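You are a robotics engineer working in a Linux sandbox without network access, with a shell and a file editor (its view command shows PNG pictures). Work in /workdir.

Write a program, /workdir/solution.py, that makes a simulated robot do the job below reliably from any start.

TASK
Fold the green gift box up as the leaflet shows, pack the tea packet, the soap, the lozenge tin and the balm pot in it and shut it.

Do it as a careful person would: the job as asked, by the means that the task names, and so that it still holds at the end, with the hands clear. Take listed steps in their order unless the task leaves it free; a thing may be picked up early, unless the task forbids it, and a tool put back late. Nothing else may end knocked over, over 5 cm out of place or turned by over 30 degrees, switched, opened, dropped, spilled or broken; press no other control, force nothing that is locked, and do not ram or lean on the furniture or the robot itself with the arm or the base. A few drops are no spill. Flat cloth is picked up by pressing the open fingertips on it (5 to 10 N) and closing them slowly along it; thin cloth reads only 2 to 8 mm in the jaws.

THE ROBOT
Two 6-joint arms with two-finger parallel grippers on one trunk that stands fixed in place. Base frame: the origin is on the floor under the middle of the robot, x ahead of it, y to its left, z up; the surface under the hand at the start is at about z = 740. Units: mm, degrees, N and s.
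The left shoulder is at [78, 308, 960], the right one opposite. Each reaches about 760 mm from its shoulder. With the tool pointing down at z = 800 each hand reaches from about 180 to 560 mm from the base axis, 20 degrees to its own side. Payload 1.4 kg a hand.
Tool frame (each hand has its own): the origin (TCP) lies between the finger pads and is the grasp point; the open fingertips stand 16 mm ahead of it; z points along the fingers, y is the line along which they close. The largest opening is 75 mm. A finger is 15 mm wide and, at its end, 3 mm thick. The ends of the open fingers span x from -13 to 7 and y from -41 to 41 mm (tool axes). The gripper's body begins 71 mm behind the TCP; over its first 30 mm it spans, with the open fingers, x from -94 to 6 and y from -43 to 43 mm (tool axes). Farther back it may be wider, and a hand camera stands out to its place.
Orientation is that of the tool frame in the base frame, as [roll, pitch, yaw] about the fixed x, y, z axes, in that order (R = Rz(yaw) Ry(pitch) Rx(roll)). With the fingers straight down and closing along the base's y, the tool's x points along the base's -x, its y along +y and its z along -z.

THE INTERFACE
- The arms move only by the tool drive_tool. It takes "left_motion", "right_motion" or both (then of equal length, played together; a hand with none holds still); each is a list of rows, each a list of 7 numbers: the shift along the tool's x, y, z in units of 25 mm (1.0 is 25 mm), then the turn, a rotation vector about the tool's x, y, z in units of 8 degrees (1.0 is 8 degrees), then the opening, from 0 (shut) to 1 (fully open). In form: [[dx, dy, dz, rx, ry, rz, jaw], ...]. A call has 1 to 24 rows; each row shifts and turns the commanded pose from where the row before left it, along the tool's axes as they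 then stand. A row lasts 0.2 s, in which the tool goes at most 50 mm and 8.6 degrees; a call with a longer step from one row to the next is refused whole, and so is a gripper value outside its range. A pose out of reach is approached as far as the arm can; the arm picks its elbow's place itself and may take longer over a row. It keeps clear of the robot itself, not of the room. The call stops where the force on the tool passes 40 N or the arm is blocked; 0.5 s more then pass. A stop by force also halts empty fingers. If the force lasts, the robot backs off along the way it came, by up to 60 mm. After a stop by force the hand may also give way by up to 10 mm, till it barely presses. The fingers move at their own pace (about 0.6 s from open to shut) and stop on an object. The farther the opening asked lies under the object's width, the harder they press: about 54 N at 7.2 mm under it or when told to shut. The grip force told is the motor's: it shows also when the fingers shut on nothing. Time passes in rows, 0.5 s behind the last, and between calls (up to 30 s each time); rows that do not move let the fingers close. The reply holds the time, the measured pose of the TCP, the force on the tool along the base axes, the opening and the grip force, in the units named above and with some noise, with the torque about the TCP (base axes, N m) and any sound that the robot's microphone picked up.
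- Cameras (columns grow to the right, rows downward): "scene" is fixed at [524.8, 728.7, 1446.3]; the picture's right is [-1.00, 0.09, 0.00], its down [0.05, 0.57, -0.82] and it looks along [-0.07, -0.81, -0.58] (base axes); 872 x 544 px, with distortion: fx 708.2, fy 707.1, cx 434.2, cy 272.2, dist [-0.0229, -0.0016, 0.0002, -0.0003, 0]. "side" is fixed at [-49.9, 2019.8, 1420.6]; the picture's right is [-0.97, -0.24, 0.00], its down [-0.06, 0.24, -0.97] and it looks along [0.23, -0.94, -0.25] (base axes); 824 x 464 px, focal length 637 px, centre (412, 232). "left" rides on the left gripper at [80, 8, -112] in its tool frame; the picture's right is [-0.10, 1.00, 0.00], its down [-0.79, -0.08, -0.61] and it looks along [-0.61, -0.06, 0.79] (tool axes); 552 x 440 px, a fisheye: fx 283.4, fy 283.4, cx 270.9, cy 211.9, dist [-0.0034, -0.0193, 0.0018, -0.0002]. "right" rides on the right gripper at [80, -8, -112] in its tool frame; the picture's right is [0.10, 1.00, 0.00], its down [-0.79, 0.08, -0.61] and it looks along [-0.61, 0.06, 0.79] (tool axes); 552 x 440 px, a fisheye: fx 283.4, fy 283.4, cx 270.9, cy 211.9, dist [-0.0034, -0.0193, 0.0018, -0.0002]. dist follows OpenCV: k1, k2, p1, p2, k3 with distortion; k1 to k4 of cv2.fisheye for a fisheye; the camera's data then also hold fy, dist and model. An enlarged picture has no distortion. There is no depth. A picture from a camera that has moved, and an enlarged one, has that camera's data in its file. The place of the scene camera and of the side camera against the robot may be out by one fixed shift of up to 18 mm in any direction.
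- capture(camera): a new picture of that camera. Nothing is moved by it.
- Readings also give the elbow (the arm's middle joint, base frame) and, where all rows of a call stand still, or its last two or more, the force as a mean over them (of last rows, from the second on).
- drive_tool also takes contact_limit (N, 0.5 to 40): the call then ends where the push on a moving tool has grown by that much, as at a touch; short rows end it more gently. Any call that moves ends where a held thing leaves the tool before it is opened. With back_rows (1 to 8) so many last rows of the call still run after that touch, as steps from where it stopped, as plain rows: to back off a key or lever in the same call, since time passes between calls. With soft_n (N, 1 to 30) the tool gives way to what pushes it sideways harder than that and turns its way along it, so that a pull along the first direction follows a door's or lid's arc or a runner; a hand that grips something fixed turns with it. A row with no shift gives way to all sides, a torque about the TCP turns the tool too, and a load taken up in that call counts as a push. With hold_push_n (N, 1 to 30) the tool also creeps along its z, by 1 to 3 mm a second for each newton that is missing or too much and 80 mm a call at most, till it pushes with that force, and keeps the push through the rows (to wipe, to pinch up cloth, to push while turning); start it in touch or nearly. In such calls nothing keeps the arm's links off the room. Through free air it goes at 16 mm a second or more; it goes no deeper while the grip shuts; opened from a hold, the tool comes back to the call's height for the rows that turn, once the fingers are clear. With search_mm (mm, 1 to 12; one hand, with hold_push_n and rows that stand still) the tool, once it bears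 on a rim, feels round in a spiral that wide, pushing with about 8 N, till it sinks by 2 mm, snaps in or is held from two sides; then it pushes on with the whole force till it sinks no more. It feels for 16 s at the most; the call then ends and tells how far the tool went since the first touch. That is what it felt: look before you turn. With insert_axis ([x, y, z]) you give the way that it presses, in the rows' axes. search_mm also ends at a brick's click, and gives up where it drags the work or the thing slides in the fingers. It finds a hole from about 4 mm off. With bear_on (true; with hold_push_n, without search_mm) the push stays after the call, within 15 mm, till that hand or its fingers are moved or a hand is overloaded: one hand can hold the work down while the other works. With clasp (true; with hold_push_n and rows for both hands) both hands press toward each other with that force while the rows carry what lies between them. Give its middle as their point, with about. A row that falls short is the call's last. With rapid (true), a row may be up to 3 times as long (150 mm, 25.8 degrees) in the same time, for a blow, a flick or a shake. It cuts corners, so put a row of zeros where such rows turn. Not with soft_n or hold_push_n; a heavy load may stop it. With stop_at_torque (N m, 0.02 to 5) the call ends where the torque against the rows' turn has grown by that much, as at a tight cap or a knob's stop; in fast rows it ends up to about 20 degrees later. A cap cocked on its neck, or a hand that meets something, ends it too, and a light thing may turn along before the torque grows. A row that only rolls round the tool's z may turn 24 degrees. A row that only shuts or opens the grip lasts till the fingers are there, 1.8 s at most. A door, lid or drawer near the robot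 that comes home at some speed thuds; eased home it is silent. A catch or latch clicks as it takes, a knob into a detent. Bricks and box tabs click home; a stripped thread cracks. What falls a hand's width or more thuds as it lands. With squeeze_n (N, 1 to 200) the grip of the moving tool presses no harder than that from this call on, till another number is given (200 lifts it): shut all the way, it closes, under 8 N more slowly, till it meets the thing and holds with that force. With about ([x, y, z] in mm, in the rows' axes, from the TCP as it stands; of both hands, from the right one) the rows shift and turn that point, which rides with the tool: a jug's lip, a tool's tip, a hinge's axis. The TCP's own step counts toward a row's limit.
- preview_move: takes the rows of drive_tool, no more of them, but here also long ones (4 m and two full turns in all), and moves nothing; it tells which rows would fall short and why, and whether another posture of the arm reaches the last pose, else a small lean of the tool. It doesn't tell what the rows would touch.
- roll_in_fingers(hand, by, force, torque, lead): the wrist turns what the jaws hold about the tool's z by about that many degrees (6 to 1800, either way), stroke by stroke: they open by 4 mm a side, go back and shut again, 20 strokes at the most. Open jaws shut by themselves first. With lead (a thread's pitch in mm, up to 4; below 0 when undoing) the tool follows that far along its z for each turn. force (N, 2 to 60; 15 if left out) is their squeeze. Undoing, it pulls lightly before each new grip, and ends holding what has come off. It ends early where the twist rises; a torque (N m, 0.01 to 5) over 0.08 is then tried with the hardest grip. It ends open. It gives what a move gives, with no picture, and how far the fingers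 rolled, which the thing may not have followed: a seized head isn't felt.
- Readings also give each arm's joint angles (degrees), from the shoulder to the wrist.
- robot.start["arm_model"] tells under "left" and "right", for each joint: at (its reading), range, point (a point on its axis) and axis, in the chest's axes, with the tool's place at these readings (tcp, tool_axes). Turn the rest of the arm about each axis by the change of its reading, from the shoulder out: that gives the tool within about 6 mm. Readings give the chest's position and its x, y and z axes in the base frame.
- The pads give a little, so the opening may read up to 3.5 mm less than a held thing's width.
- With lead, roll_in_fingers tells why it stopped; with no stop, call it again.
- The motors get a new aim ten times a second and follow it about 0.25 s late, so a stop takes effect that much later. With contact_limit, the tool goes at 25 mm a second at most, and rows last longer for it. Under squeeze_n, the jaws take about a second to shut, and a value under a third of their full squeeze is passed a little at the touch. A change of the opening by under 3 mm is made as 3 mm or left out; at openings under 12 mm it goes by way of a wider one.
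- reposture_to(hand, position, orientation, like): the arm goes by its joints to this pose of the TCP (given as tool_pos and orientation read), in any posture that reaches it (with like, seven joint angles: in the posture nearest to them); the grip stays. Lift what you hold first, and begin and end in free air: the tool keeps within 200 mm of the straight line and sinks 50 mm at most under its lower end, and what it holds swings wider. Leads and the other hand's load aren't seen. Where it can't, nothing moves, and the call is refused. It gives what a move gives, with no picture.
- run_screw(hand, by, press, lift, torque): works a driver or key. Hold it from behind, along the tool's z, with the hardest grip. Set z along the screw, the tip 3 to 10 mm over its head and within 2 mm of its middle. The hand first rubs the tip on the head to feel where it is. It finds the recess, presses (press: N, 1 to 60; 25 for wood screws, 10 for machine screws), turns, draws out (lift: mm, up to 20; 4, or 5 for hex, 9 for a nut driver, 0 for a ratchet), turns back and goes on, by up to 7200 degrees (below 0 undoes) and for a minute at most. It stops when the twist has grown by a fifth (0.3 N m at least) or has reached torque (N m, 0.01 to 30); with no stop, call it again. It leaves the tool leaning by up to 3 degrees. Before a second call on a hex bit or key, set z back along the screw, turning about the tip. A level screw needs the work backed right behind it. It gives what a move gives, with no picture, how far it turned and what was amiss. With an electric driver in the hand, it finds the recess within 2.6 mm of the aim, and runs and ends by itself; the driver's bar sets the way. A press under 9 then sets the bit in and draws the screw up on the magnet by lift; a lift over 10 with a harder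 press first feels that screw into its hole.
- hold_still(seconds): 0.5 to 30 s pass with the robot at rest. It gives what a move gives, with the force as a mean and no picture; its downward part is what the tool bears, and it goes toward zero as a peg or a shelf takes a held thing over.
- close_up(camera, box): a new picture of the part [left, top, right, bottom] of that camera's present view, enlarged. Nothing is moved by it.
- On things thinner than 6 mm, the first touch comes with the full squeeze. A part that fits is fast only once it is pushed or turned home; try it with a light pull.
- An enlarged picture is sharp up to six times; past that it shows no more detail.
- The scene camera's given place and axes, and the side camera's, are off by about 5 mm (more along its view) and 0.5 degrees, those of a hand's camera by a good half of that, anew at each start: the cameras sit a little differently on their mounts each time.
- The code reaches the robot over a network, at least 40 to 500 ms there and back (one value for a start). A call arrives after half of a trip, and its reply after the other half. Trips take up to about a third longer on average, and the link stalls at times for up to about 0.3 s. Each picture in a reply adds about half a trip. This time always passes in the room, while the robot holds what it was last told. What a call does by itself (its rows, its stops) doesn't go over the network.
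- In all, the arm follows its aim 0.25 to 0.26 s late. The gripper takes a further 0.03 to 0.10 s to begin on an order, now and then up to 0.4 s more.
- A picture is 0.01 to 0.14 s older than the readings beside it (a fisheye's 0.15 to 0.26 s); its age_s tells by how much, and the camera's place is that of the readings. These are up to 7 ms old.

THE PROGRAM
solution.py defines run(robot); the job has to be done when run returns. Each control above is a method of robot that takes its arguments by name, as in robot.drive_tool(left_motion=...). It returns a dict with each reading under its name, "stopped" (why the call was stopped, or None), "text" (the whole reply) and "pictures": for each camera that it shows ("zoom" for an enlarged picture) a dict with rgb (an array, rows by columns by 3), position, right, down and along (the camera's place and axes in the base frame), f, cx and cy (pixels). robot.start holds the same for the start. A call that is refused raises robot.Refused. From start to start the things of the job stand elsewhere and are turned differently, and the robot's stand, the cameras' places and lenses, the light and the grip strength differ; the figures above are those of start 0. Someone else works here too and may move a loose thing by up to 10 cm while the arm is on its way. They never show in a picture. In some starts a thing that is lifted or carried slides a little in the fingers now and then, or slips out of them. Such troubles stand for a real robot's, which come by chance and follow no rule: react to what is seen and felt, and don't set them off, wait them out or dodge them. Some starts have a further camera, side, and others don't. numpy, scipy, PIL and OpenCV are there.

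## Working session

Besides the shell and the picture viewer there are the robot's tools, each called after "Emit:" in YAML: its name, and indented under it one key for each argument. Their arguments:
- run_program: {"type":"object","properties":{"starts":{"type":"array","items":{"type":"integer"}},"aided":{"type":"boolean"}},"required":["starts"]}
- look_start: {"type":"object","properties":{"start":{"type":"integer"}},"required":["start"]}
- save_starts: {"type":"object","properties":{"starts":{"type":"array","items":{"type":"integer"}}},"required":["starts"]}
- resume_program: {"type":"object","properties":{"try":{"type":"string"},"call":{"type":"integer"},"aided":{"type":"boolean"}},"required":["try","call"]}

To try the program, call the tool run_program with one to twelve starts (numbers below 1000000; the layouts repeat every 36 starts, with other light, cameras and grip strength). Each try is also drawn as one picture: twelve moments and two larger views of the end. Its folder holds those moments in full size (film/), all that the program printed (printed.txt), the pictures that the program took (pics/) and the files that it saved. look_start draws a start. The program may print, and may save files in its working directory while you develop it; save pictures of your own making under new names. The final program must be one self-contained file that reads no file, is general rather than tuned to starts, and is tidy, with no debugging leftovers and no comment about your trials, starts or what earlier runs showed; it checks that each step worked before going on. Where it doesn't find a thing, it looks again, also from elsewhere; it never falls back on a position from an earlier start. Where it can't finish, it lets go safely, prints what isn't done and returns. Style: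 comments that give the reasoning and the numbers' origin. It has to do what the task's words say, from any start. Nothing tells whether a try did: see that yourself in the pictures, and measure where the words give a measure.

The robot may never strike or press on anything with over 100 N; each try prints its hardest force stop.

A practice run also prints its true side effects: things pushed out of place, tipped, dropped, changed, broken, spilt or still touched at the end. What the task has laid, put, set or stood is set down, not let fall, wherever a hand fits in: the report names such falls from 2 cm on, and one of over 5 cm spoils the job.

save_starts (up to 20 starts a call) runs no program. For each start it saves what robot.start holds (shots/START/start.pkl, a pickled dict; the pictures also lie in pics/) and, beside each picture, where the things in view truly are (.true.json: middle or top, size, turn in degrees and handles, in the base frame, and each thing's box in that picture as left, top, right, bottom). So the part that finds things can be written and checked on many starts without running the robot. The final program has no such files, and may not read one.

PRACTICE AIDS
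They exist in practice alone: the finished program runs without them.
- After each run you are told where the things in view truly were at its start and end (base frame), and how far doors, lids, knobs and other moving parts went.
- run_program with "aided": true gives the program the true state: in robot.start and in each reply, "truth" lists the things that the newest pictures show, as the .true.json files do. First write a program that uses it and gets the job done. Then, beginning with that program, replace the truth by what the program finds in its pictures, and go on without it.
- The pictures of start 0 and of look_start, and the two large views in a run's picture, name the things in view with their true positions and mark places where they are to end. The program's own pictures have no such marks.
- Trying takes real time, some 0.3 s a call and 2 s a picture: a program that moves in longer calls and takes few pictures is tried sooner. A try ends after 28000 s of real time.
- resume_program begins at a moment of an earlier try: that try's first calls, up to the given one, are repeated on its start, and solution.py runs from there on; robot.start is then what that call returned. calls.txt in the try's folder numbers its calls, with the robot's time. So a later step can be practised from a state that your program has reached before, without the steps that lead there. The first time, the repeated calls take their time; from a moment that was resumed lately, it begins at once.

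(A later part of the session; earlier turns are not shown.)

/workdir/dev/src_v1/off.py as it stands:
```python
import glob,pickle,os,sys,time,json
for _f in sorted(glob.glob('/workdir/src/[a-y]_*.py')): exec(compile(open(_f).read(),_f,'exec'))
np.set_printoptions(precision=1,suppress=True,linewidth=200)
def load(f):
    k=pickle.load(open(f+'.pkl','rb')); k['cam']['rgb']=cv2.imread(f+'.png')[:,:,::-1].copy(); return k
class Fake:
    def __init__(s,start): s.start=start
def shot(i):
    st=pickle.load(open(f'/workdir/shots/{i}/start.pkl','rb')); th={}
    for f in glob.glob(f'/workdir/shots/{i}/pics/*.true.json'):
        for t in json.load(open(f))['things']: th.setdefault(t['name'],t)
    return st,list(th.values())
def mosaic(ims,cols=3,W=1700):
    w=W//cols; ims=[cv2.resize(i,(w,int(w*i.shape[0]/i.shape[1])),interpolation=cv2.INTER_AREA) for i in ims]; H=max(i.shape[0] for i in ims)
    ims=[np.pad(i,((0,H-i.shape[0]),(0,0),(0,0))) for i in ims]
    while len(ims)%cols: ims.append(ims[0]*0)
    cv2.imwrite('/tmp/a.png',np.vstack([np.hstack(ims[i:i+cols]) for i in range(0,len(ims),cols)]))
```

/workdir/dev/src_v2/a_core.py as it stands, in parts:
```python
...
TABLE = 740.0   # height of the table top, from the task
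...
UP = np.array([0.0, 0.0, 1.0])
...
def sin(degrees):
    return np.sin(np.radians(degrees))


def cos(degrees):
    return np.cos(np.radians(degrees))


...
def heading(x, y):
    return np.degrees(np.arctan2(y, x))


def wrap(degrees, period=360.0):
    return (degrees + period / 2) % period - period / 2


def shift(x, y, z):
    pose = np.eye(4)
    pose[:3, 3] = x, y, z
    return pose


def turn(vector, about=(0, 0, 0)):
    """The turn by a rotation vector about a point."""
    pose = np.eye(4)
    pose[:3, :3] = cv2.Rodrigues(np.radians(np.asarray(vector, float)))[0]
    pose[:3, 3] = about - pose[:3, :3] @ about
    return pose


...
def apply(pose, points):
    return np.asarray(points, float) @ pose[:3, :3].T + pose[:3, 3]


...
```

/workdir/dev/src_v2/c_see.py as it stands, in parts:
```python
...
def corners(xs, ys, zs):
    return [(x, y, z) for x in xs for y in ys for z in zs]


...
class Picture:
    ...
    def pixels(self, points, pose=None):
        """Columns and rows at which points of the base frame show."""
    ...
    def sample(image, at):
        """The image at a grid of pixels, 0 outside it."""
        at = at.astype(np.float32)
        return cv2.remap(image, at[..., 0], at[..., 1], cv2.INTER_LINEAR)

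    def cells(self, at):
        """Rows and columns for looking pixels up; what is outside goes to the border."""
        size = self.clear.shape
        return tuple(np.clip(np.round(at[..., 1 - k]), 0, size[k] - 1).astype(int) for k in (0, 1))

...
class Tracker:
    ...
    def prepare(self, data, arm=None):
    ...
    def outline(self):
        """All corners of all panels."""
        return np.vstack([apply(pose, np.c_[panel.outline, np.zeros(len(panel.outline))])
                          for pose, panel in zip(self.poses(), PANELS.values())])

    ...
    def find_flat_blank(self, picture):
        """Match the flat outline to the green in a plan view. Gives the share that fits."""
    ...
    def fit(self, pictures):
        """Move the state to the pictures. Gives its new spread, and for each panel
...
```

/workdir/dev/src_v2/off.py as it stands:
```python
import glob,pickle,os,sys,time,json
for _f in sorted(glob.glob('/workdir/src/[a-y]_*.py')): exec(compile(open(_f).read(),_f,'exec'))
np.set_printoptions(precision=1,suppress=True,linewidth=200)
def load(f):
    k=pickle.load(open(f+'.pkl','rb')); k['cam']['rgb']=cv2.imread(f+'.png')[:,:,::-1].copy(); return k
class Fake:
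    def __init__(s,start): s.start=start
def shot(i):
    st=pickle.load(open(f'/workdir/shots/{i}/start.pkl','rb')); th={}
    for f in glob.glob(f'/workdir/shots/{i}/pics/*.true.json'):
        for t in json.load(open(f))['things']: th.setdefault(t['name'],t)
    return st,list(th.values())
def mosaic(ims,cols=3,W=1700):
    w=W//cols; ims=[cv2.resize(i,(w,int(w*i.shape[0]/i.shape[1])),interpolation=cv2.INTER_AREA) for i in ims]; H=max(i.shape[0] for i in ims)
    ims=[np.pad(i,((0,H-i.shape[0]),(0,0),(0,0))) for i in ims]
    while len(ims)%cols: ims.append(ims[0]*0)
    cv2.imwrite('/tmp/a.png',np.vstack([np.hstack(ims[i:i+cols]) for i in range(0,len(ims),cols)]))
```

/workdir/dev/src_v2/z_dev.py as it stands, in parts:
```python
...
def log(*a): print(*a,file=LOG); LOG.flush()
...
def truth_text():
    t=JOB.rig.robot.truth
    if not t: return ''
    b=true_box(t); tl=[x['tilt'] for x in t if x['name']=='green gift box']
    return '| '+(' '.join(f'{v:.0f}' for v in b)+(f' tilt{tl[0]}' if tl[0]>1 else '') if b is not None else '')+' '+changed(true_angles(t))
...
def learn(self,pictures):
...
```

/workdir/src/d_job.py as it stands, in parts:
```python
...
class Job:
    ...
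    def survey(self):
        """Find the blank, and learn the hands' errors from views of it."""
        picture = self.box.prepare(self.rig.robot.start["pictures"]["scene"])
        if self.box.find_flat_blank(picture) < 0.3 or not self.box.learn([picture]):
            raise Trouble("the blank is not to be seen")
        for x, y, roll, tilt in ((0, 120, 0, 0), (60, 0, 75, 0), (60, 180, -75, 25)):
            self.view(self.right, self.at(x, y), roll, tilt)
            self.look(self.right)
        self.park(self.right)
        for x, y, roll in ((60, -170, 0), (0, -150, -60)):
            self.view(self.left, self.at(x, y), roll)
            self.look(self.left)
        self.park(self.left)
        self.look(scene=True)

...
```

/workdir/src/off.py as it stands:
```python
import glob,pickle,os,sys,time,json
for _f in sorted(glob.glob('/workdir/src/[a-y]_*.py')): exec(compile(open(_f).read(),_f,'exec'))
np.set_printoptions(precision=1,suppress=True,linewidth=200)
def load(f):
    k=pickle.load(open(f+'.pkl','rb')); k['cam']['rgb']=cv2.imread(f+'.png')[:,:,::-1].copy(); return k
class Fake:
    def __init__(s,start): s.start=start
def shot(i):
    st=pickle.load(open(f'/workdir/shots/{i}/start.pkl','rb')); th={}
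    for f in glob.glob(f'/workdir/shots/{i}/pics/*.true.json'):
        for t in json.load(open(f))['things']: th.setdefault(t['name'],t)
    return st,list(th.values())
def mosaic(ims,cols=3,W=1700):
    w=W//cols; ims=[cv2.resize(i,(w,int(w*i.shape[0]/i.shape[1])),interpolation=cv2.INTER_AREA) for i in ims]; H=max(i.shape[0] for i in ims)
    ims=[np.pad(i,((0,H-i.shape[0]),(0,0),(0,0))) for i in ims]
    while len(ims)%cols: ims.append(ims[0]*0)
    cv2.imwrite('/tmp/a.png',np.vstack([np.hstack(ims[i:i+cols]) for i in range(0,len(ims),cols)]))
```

View /tmp/a.png

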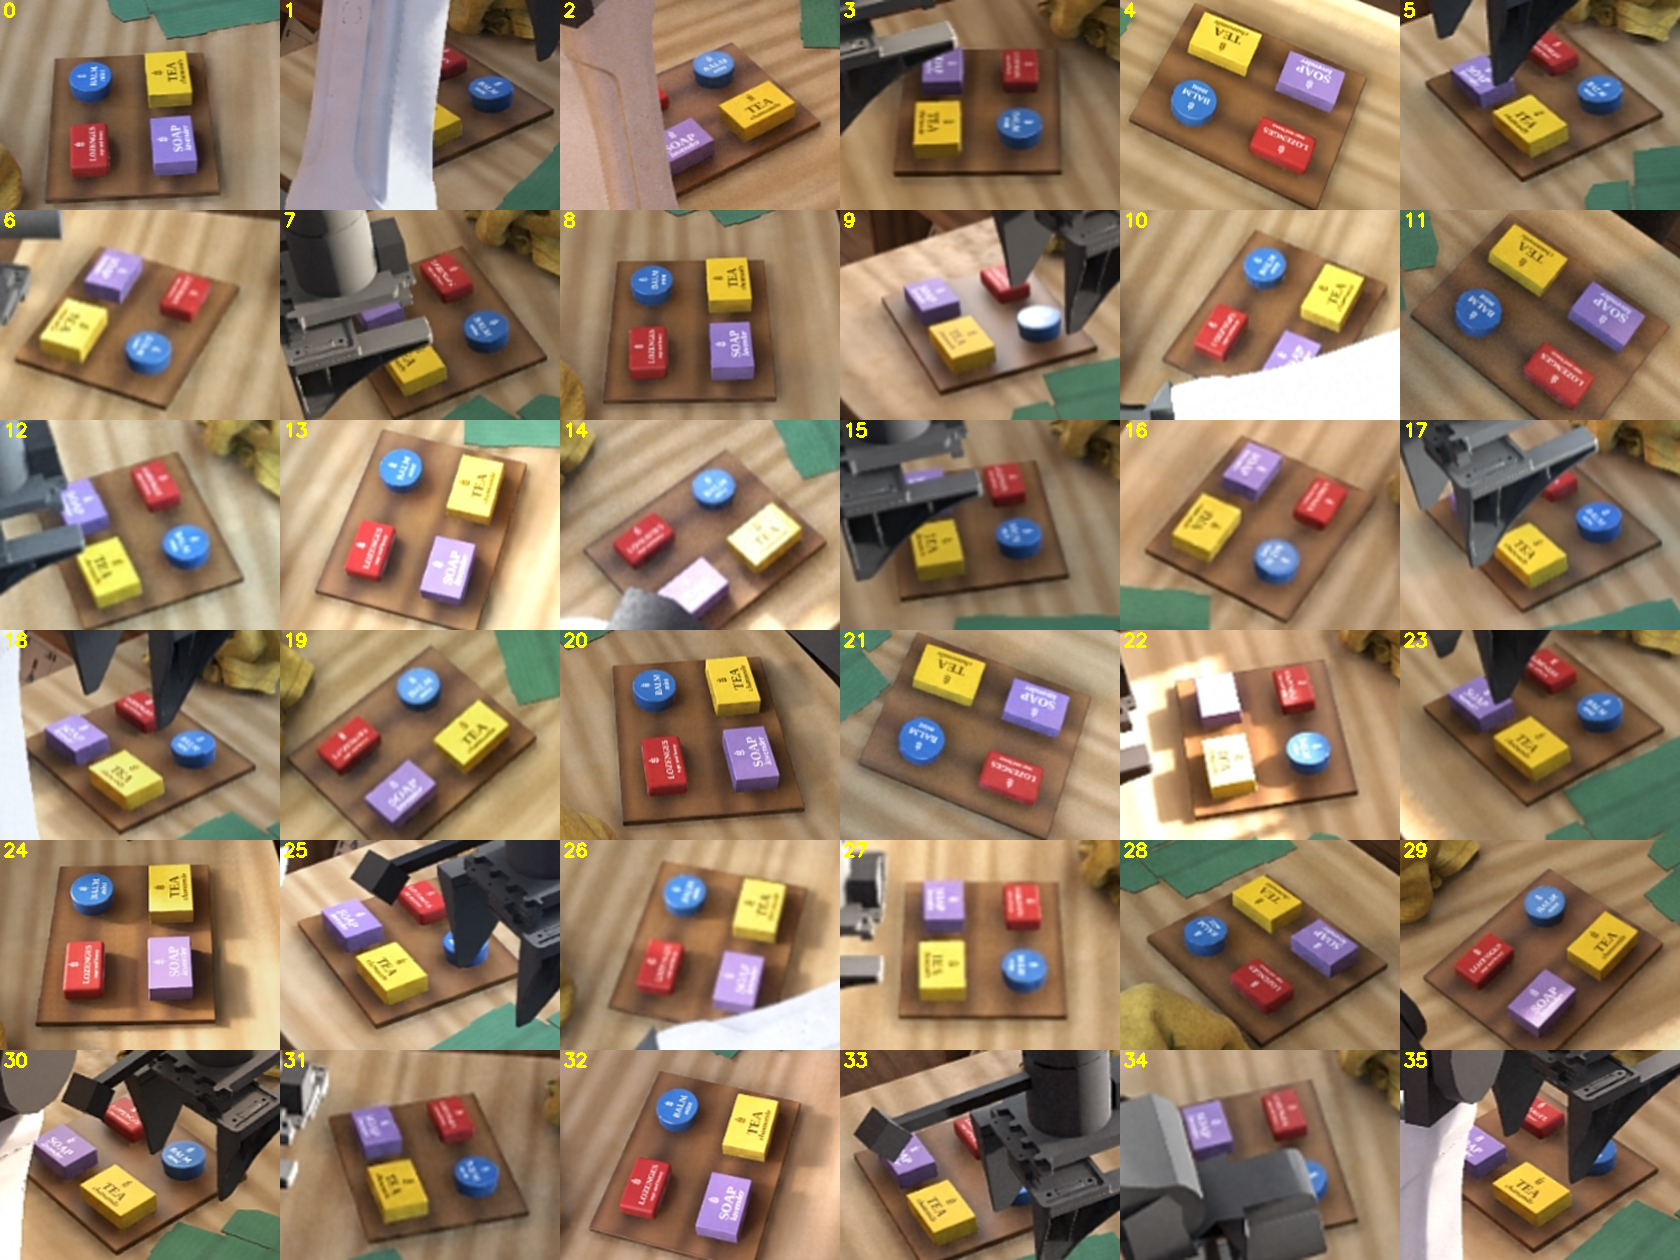

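```bash
cd /workdir/src; cat > d_goods.py <<'E'
# --------------------------------------------------------------------------
# The goods and the table
# --------------------------------------------------------------------------

BOARD = TABLE + 8   # top of the board on which the goods lie
# Size; tints in plain and in bright light; place in the box. A tint is red less
# green and green less blue, as parts of their sum. The places leave 20 mm for a
# finger before and behind each thing, and keep the lid's flaps free.
Good = namedtuple("Good", "name size tints place")
GOODS = [Good("tea packet", (66, 46, 20), [(0.07, 0.31), (0.11, 0.25), (0.02, 0.19)], (38, 33)),
         Good("soap", (60, 42, 20), [(0.08, -0.17), (0.09, -0.09)], (-38, -26)),
         Good("lozenge tin", (58, 38, 18), [(0.58, -0.02), (0.33, -0.01)], (38, -28)),
         Good("balm pot", (46, 46, 19), [(-0.19, -0.24), (-0.11, -0.14)], (-38, 35))]
# Board, table top, card and the grey robot.
OTHER_TINTS = [(0.17, 0.13), (0.24, 0.11), (0.08, 0.11), (0.1, 0.16), (-0.2, 0.12), (-0.15, 0.03), (0, 0)]


def likeness(picture, good):
    """How much each pixel is of this thing's colour: 0 to 1, and a half where bleached."""
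    rgb = cv2.GaussianBlur(picture.rgb, (0, 0), 0.7)
    tint = -np.diff(rgb) / (rgb.sum(2, keepdims=True) + 15)

    def distance(tints):
        return np.min([np.hypot(tint[..., 0] - u, tint[..., 1] - v) for u, v in tints], 0)

    others = OTHER_TINTS + [tint for other in GOODS if other is not good for tint in other.tints]
    like = np.clip(0.5 + (distance(others) - distance(good.tints)) / 0.1, 0, 1)
    return np.float32(np.maximum(like, 0.5 * (rgb[..., 1] > 240)))


def good_outline(good):
    """Points round the foot of a thing, and their outward normals."""
    length, width, _ = good.size
    if length == width:
        normals = np.array([(cos(angle), sin(angle), 0) for angle in range(0, 360, 15)])
        return normals * width / 2, normals
    normals = np.repeat([(1, 0, 0), (0, 1, 0), (-1, 0, 0), (0, -1, 0)], 6, 0)
    along = np.cross(UP, normals) * np.tile(np.linspace(-0.8, 0.8, 6), 4)[:, None]
    return (normals + along) * good.size / 2, normals


def fit_good(pictures, likes, good, near):
    """The pose of a thing's foot within 18 mm of a guess, and how much of its outline shows."""
    flat_points, flat_normals = good_outline(good)
    steps = np.linspace(-1, 1, 13)
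    slides = np.array(corners(steps, steps, [0.0]))
    for reach, swing in ((18, 90), (6, 18), (2, 4)):
        scores = np.zeros((len(steps), len(slides)))
        seen = np.full_like(scores, 8)   # a few points in view prove little
        for row, step in enumerate(steps):
            pose = near @ turn(UP * step * swing)
            points, normals = apply(pose, flat_points), flat_normals @ pose[:3, :3].T
            for picture, like in zip(pictures, likes):
                # The outline is the foot on the near side and the top on the far one.
                far = ((picture.pose[:3, 3] - points) * normals).sum(1) < 0
                rim = points + np.outer(far, pose[:3, 2]) * good.size[2] + reach * (slides @ near[:3, :3].T)[:, None]
                for offset in (1, 2, 4):
                    inner, outer = (picture.pixels(rim + s * offset * normals) for s in (-1, 1))
                    clear = picture.clear[picture.cells(outer)]
                    scores[row] += ((picture.sample(like, inner) - picture.sample(like, outer)) * clear).sum(1)
                    seen[row] += clear.sum(1)
        best = np.unravel_index(scores.argmax(), scores.shape)
        near = near @ shift(*reach * slides[best[1]]) @ turn(UP * steps[best[0]] * swing)
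    return near, scores[best] / seen[best]


def find_good(pictures, good, centre, reach):
    """The pose of a thing that lies at the height of `centre`, within reach of it, or None."""
    cell = 4.0
    span = np.arange(-reach - 60, reach + 60, cell)
    grid = np.stack(np.meshgrid(span, span, [0.0]), -1)[:, :, 0] + centre
    likes = [likeness(picture, good) for picture in pictures]
    plan, seen = 0, 0.01
    for picture, like in zip(pictures, likes):
        at = picture.pixels(grid + UP * good.size[2] / 2)
        plan += picture.sample(like * picture.clear, at)
        seen += picture.sample(np.float32(picture.clear), at)
    # A patch of the thing's size stands out; a large cloth of its colour does not.
    patch = cv2.blur(plan / seen, (9, 9)) - 1.3 * cv2.blur(plan / seen, (31, 31))
    patch[np.linalg.norm(grid - centre, axis=2) > reach] = -1
    fits = []
    while len(fits) < 3 and patch.max() > 0.1:
        spot = grid[np.unravel_index(patch.argmax(), patch.shape)]
        patch[np.linalg.norm(grid - spot, axis=2) < 45] = -1
        fits.append(fit_good(pictures, likes, good, shift(*spot)))
    pose, share = max(fits, key=lambda fit: fit[1], default=(None, 0))
    find_good.shares = [round(float(f[1]), 2) for f in fits]
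    return pose if share > 0.25 else None


def find_edge(picture, points):
    """The table's near edge as its normal and its distance from the robot's axis.

    It is the straight border between bright and dark that passes nearer than
    all of the points; where none shows, the nearest point is taken for it.
    """
    light = np.log(cv2.GaussianBlur(picture.rgb[..., 1], (0, 0), 1) + 5)
    best = (8, np.array([1.0, 0, 0]), points[:, 0].min())
    for angle in range(-60, 61):
        normal = np.array([cos(angle), sin(angle), 0])
        distances = (points @ normal).min() - np.arange(-10, 100, 3)
        line = np.outer(np.arange(-600, 600, 10), np.cross(UP, normal)) + UP * TABLE
        inner, outer = (picture.pixels(line + np.outer(distances + s, normal)[:, None]) for s in (7, -7))
        step = np.clip(picture.sample(light, inner) - picture.sample(light, outer), -0.5, 0.5)
        scores = (step * picture.clear[picture.cells(inner)] * picture.clear[picture.cells(outer)]).sum(1)
        if scores.max() > best[0]:
            best = scores.max(), normal, distances[scores.argmax()]
    return best[1:]


E
git mv 2>/dev/null; mv d_job.py e_job.py
cat > t4.py <<'E'
from off import *
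ims=[]
for i in range(36):
    st,th=shot(i); th={t['name']:t for t in th}; j=Job(Fake(st)); p=j.box.prepare(st['pictures']['scene']); j.box.find_flat_blank(p); j.box.learn([p])
    out=[]; t0=time.time(); pts=[j.box.outline()]; d0=j.box.pose[:2,3]-th['green gift box']['centre'][:2]
    for g in GOODS:
        q=find_good([p],g,np.array([420,0,BOARD]),380); t=th[g.name]
        if q is None: out.append(f'--{find_good.shares}')
        else:
            e=np.linalg.norm(q[:2,3]-t['centre'][:2]-d0); pts.append(apply(q,good_outline(g)[0]))
            out.append(f"{'BAD' if e>10 else ''}{e:.0f}/{wrap(heading(*q[:2,0])-t['yaw'],180) if g.size[0]!=46 else 0:.0f}{find_good.shares}")
    n,d=find_edge(p,pts[0]); print(i,*out,round(heading(*n[:2])),round(d),round((pts[0]@n).min()-d))
    x,y=np.meshgrid(np.arange(100,850,2.5),np.arange(300,-700,-2.5)); im=np.uint8(p.sample(p.rgb,p.pixels(np.stack([x,y,x*0+TABLE],-1))))[:,:,::-1].copy()
    f=lambda v:(int((v[0]-100)/2.5),int((300-v[1])/2.5)); a=np.cross(UP,n)
    cv2.line(im,f(n*d+a*900),f(n*d-a*900),(0,0,255),1)
    for v in np.vstack(pts[1:] or pts): cv2.circle(im,f(v),1,(255,255,255),-1)
    cv2.line(im,f((600,300)),f((600,-700)),(255,0,0),1); cv2.putText(im,str(i),(3,20),0,.8,(0,255,255),2); ims.append(im)
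mosaic(ims,9,1800)
E
python3 t4.py
```

```text
0 1/2[0.59, 0.48, 0.16] 2/3[0.51, 0.37, 0.12] 2/0[0.65, 0.42] 1/0[0.63] -1 275 -7
1 --[0.08, 0.23, 0.1] --[] --[] 1/0[0.44, 0.44] 1 275 62
2 2/-3[0.6, 0.43, 0.07] BAD26/53[0.28] --[] 6/0[0.41] 31 -13 -4
3 4/-3[0.32, 0.54, 0.19] 2/-6[0.45, 0.45] 6/-3[0.49, 0.49] 3/0[0.4] 3 306 -10
4 1/1[0.6, 0.19, 0.38] 2/1[0.75, 0.17, 0.11] 4/0[0.65, 0.17, 0.13] 2/0[0.61, 0.08, 0.14] 0 275 17
5 2/-3[0.55, 0.55, 0.18] 2/0[0.54, 0.64, 0.2] 5/-4[0.45] 2/0[0.46] -8 285 -10
6 1/-1[0.5, 0.24, 0.13] 3/-1[0.46, 0.29, 0.24] 7/0[0.34, 0.19, 0.24] 1/0[0.42, 0.18, 0.08] 4 279 20
7 1/2[0.37, 0.12, 0.18] --[] 2/1[0.42, 0.35] 2/0[0.46] 6 274 38
8 3/1[0.55, 0.32, 0.12] BAD14/87[0.38, 0.36] 3/-0[0.63, 0.4] 3/0[0.58] -12 298 53
9 3/-1[0.27, 0.09, 0.34] 3/-3[0.46, 0.46, 0.12] BAD14/88[0.37, 0.16] 8/0[0.35, 0.14] 1 271 17
10 10/90[0.57, 0.13, 0.12] BAD93/-1[0.24, 0.35] 10/-88[0.62, 0.36] 4/0[0.49, 0.28] -7 264 -7
11 2/0[0.76, 0.36] 1/-2[0.66, 0.27] 1/-0[0.61, 0.33] 0/0[0.71] -7 278 -10
12 1/2[0.54, 0.54, 0.18] 8/79[0.28, 0.37, 0.16] 4/-3[0.36, 0.22, 0.29] 2/0[0.59, 0.21, 0.23] -1 256 -10
13 1/-1[0.52, 0.18, 0.18] 2/-1[0.51, 0.14, 0.28] 1/-1[0.51, 0.15, 0.29] 0/0[0.53, 0.14, 0.18] -7 260 -10
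14 1/1[0.15, 0.28, 0.34] --[0.17, 0.17, 0.21] 1/-7[0.45, 0.13, 0.27] 5/0[0.43, 0.16, 0.15] 0 298 -10
15 2/-0[0.41, 0.51, 0.1] --[0.24] BAD12/81[0.48, 0.26] 3/0[0.48] 1 130 89
16 3/-2[0.47, 0.26, 0.1] 2/-3[0.51, 0.29, 0.13] 3/4[0.39, 0.2] 3/0[0.35] 3 291 8
17 3/0[0.59, 0.22, 0.58] --[] 1/58[0.4] 2/0[0.59] -7 271 -7
18 2/-0[0.6, 0.6, 0.19] 1/3[0.5, 0.58] 4/2[0.35, 0.16, 0.14] 3/0[0.46, 0.11] -4 243 -7
19 1/1[0.69, 0.19, 0.19] 2/0[0.61, 0.3] 2/-11[0.42, 0.16] 5/0[0.43] 24 -58 14
20 1/0[0.61, 0.16, 0.29] 1/0[0.77, 0.29, 0.36] 1/-0[0.62, 0.36] 2/0[0.57] -3 120 32
21 2/-1[0.67, 0.2, 0.29] 3/-1[0.56, 0.39, 0.14] 5/-1[0.65, 0.22] 1/0[0.78] -1 270 -10
22 --[0.17, 0.2, 0.22] BAD96/-1[0.27, 0.28, 0.23] 3/-1[0.44, 0.2, 0.27] 2/0[0.3, 0.25, 0.2] 2 330 -10
23 2/0[0.6, 0.6, 0.15] BAD10/89[0.58, 0.25, 0.27] BAD12/-86[0.34, 0.25, 0.11] 2/0[0.45, 0.12, 0.08] -7 278 86
24 4/0[0.53, 0.17, 0.17] 6/3[0.68, 0.27, 0.15] 4/2[0.48, 0.16, 0.22] 3/0[0.51, 0.17] 4 324 -7
25 1/0[0.67, 0.35] 3/-0[0.53, 0.59, 0.19] BAD13/-88[0.37, 0.37, 0.21] 3/0[0.29, 0.18, 0.09] 0 270 -4
26 2/0[0.49, 0.15, 0.28] BAD12/88[0.57, 0.15, 0.18] 4/1[0.64, 0.17, 0.2] 3/0[0.45, 0.11, 0.18] 6 295 35
27 2/-1[0.6, 0.58, 0.14] 3/4[0.46, 0.28, 0.18] 4/-4[0.42, 0.34, 0.21] 2/0[0.4, 0.22] 3 284 83
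28 1/0[0.58, 0.58, 0.19] 3/2[0.66, 0.34] 3/0[0.43, 0.29] 2/0[0.5] 0 306 8
29 2/-0[0.67, 0.18, 0.32] 2/2[0.62, 0.62] 3/-7[0.5, 0.33] 5/0[0.45] -3 283 -1
30 BAD18/-89[0.43, 0.27, 0.23] --[] BAD18/47[0.43] 5/0[0.35] -3 269 -1
31 2/0[0.51, 0.28, 0.15] 2/1[0.55, 0.29, 0.13] 2/-4[0.39, 0.22] 1/0[0.52] 6 277 5
32 1/-0[0.63, 0.44, 0.19] 1/-1[0.66, 0.36, 0.08] 1/-2[0.66, 0.24, 0.17] 1/0[0.6, 0.2, 0.2] -50 112 5
33 1/-0[0.32, 0.54, 0.19] 2/0[0.5, 0.25, 0.5] --[0.19] --[] 0 245 -1
34 --[0.12, 0.11] --[0.12] 3/-1[0.41, 0.3] --[0.24] 5 298 47
35 1/3[0.5, 0.5, 0.13] --[0.24] BAD18/88[0.48] 4/0[0.51] 0 246 23
```

```bash
cd /workdir; ls; ls src runs | head -100; wc -l src/*.py
```

```text
__pycache__
dev
pics
runs
shots
solution.py
src
start0
runs:
003_start1
004_start4
005_start4
006_start0
007_start15
007_start25
008_start6
009_start13
010_start6
011_start6
012_start6
013_start6
014_start6
015_start6
016_start6
017_start6
018_start6
019_start0
019_start6
020_start6
021_start6
022_start6
023_start6
024_start6
025_start6
026_start6
027_start6
028_start6
029_start6
030_start6
031_start6
032_start6
033_start6
034_start6
035_start6
036_start6
037_start6
038_start6
039_start6
040_start6
041_start6
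042_start6
043_start6

src:
a_core.py
b_box.py
c_see.py
d_goods.py
e1.py
e2.py
e3.py
e4.py
e5.py
e6.py
e_job.py
lg
mk
mos.py
off.py
t1.py
t2.py
t3.py
t4.py
y_draw.py
z_dev.py
  350 src/a_core.py
  130 src/b_box.py
  406 src/c_see.py
  110 src/d_goods.py
   10 src/e1.py
   28 src/e2.py
   19 src/e3.py
    3 src/e4.py
   25 src/e5.py
    6 src/e6.py
  378 src/e_job.py
   16 src/mos.py
   17 src/off.py
    8 src/t1.py
   19 src/t2.py
   11 src/t3.py
   18 src/t4.py
   32 src/y_draw.py
   69 src/z_dev.py
 1655 total
```

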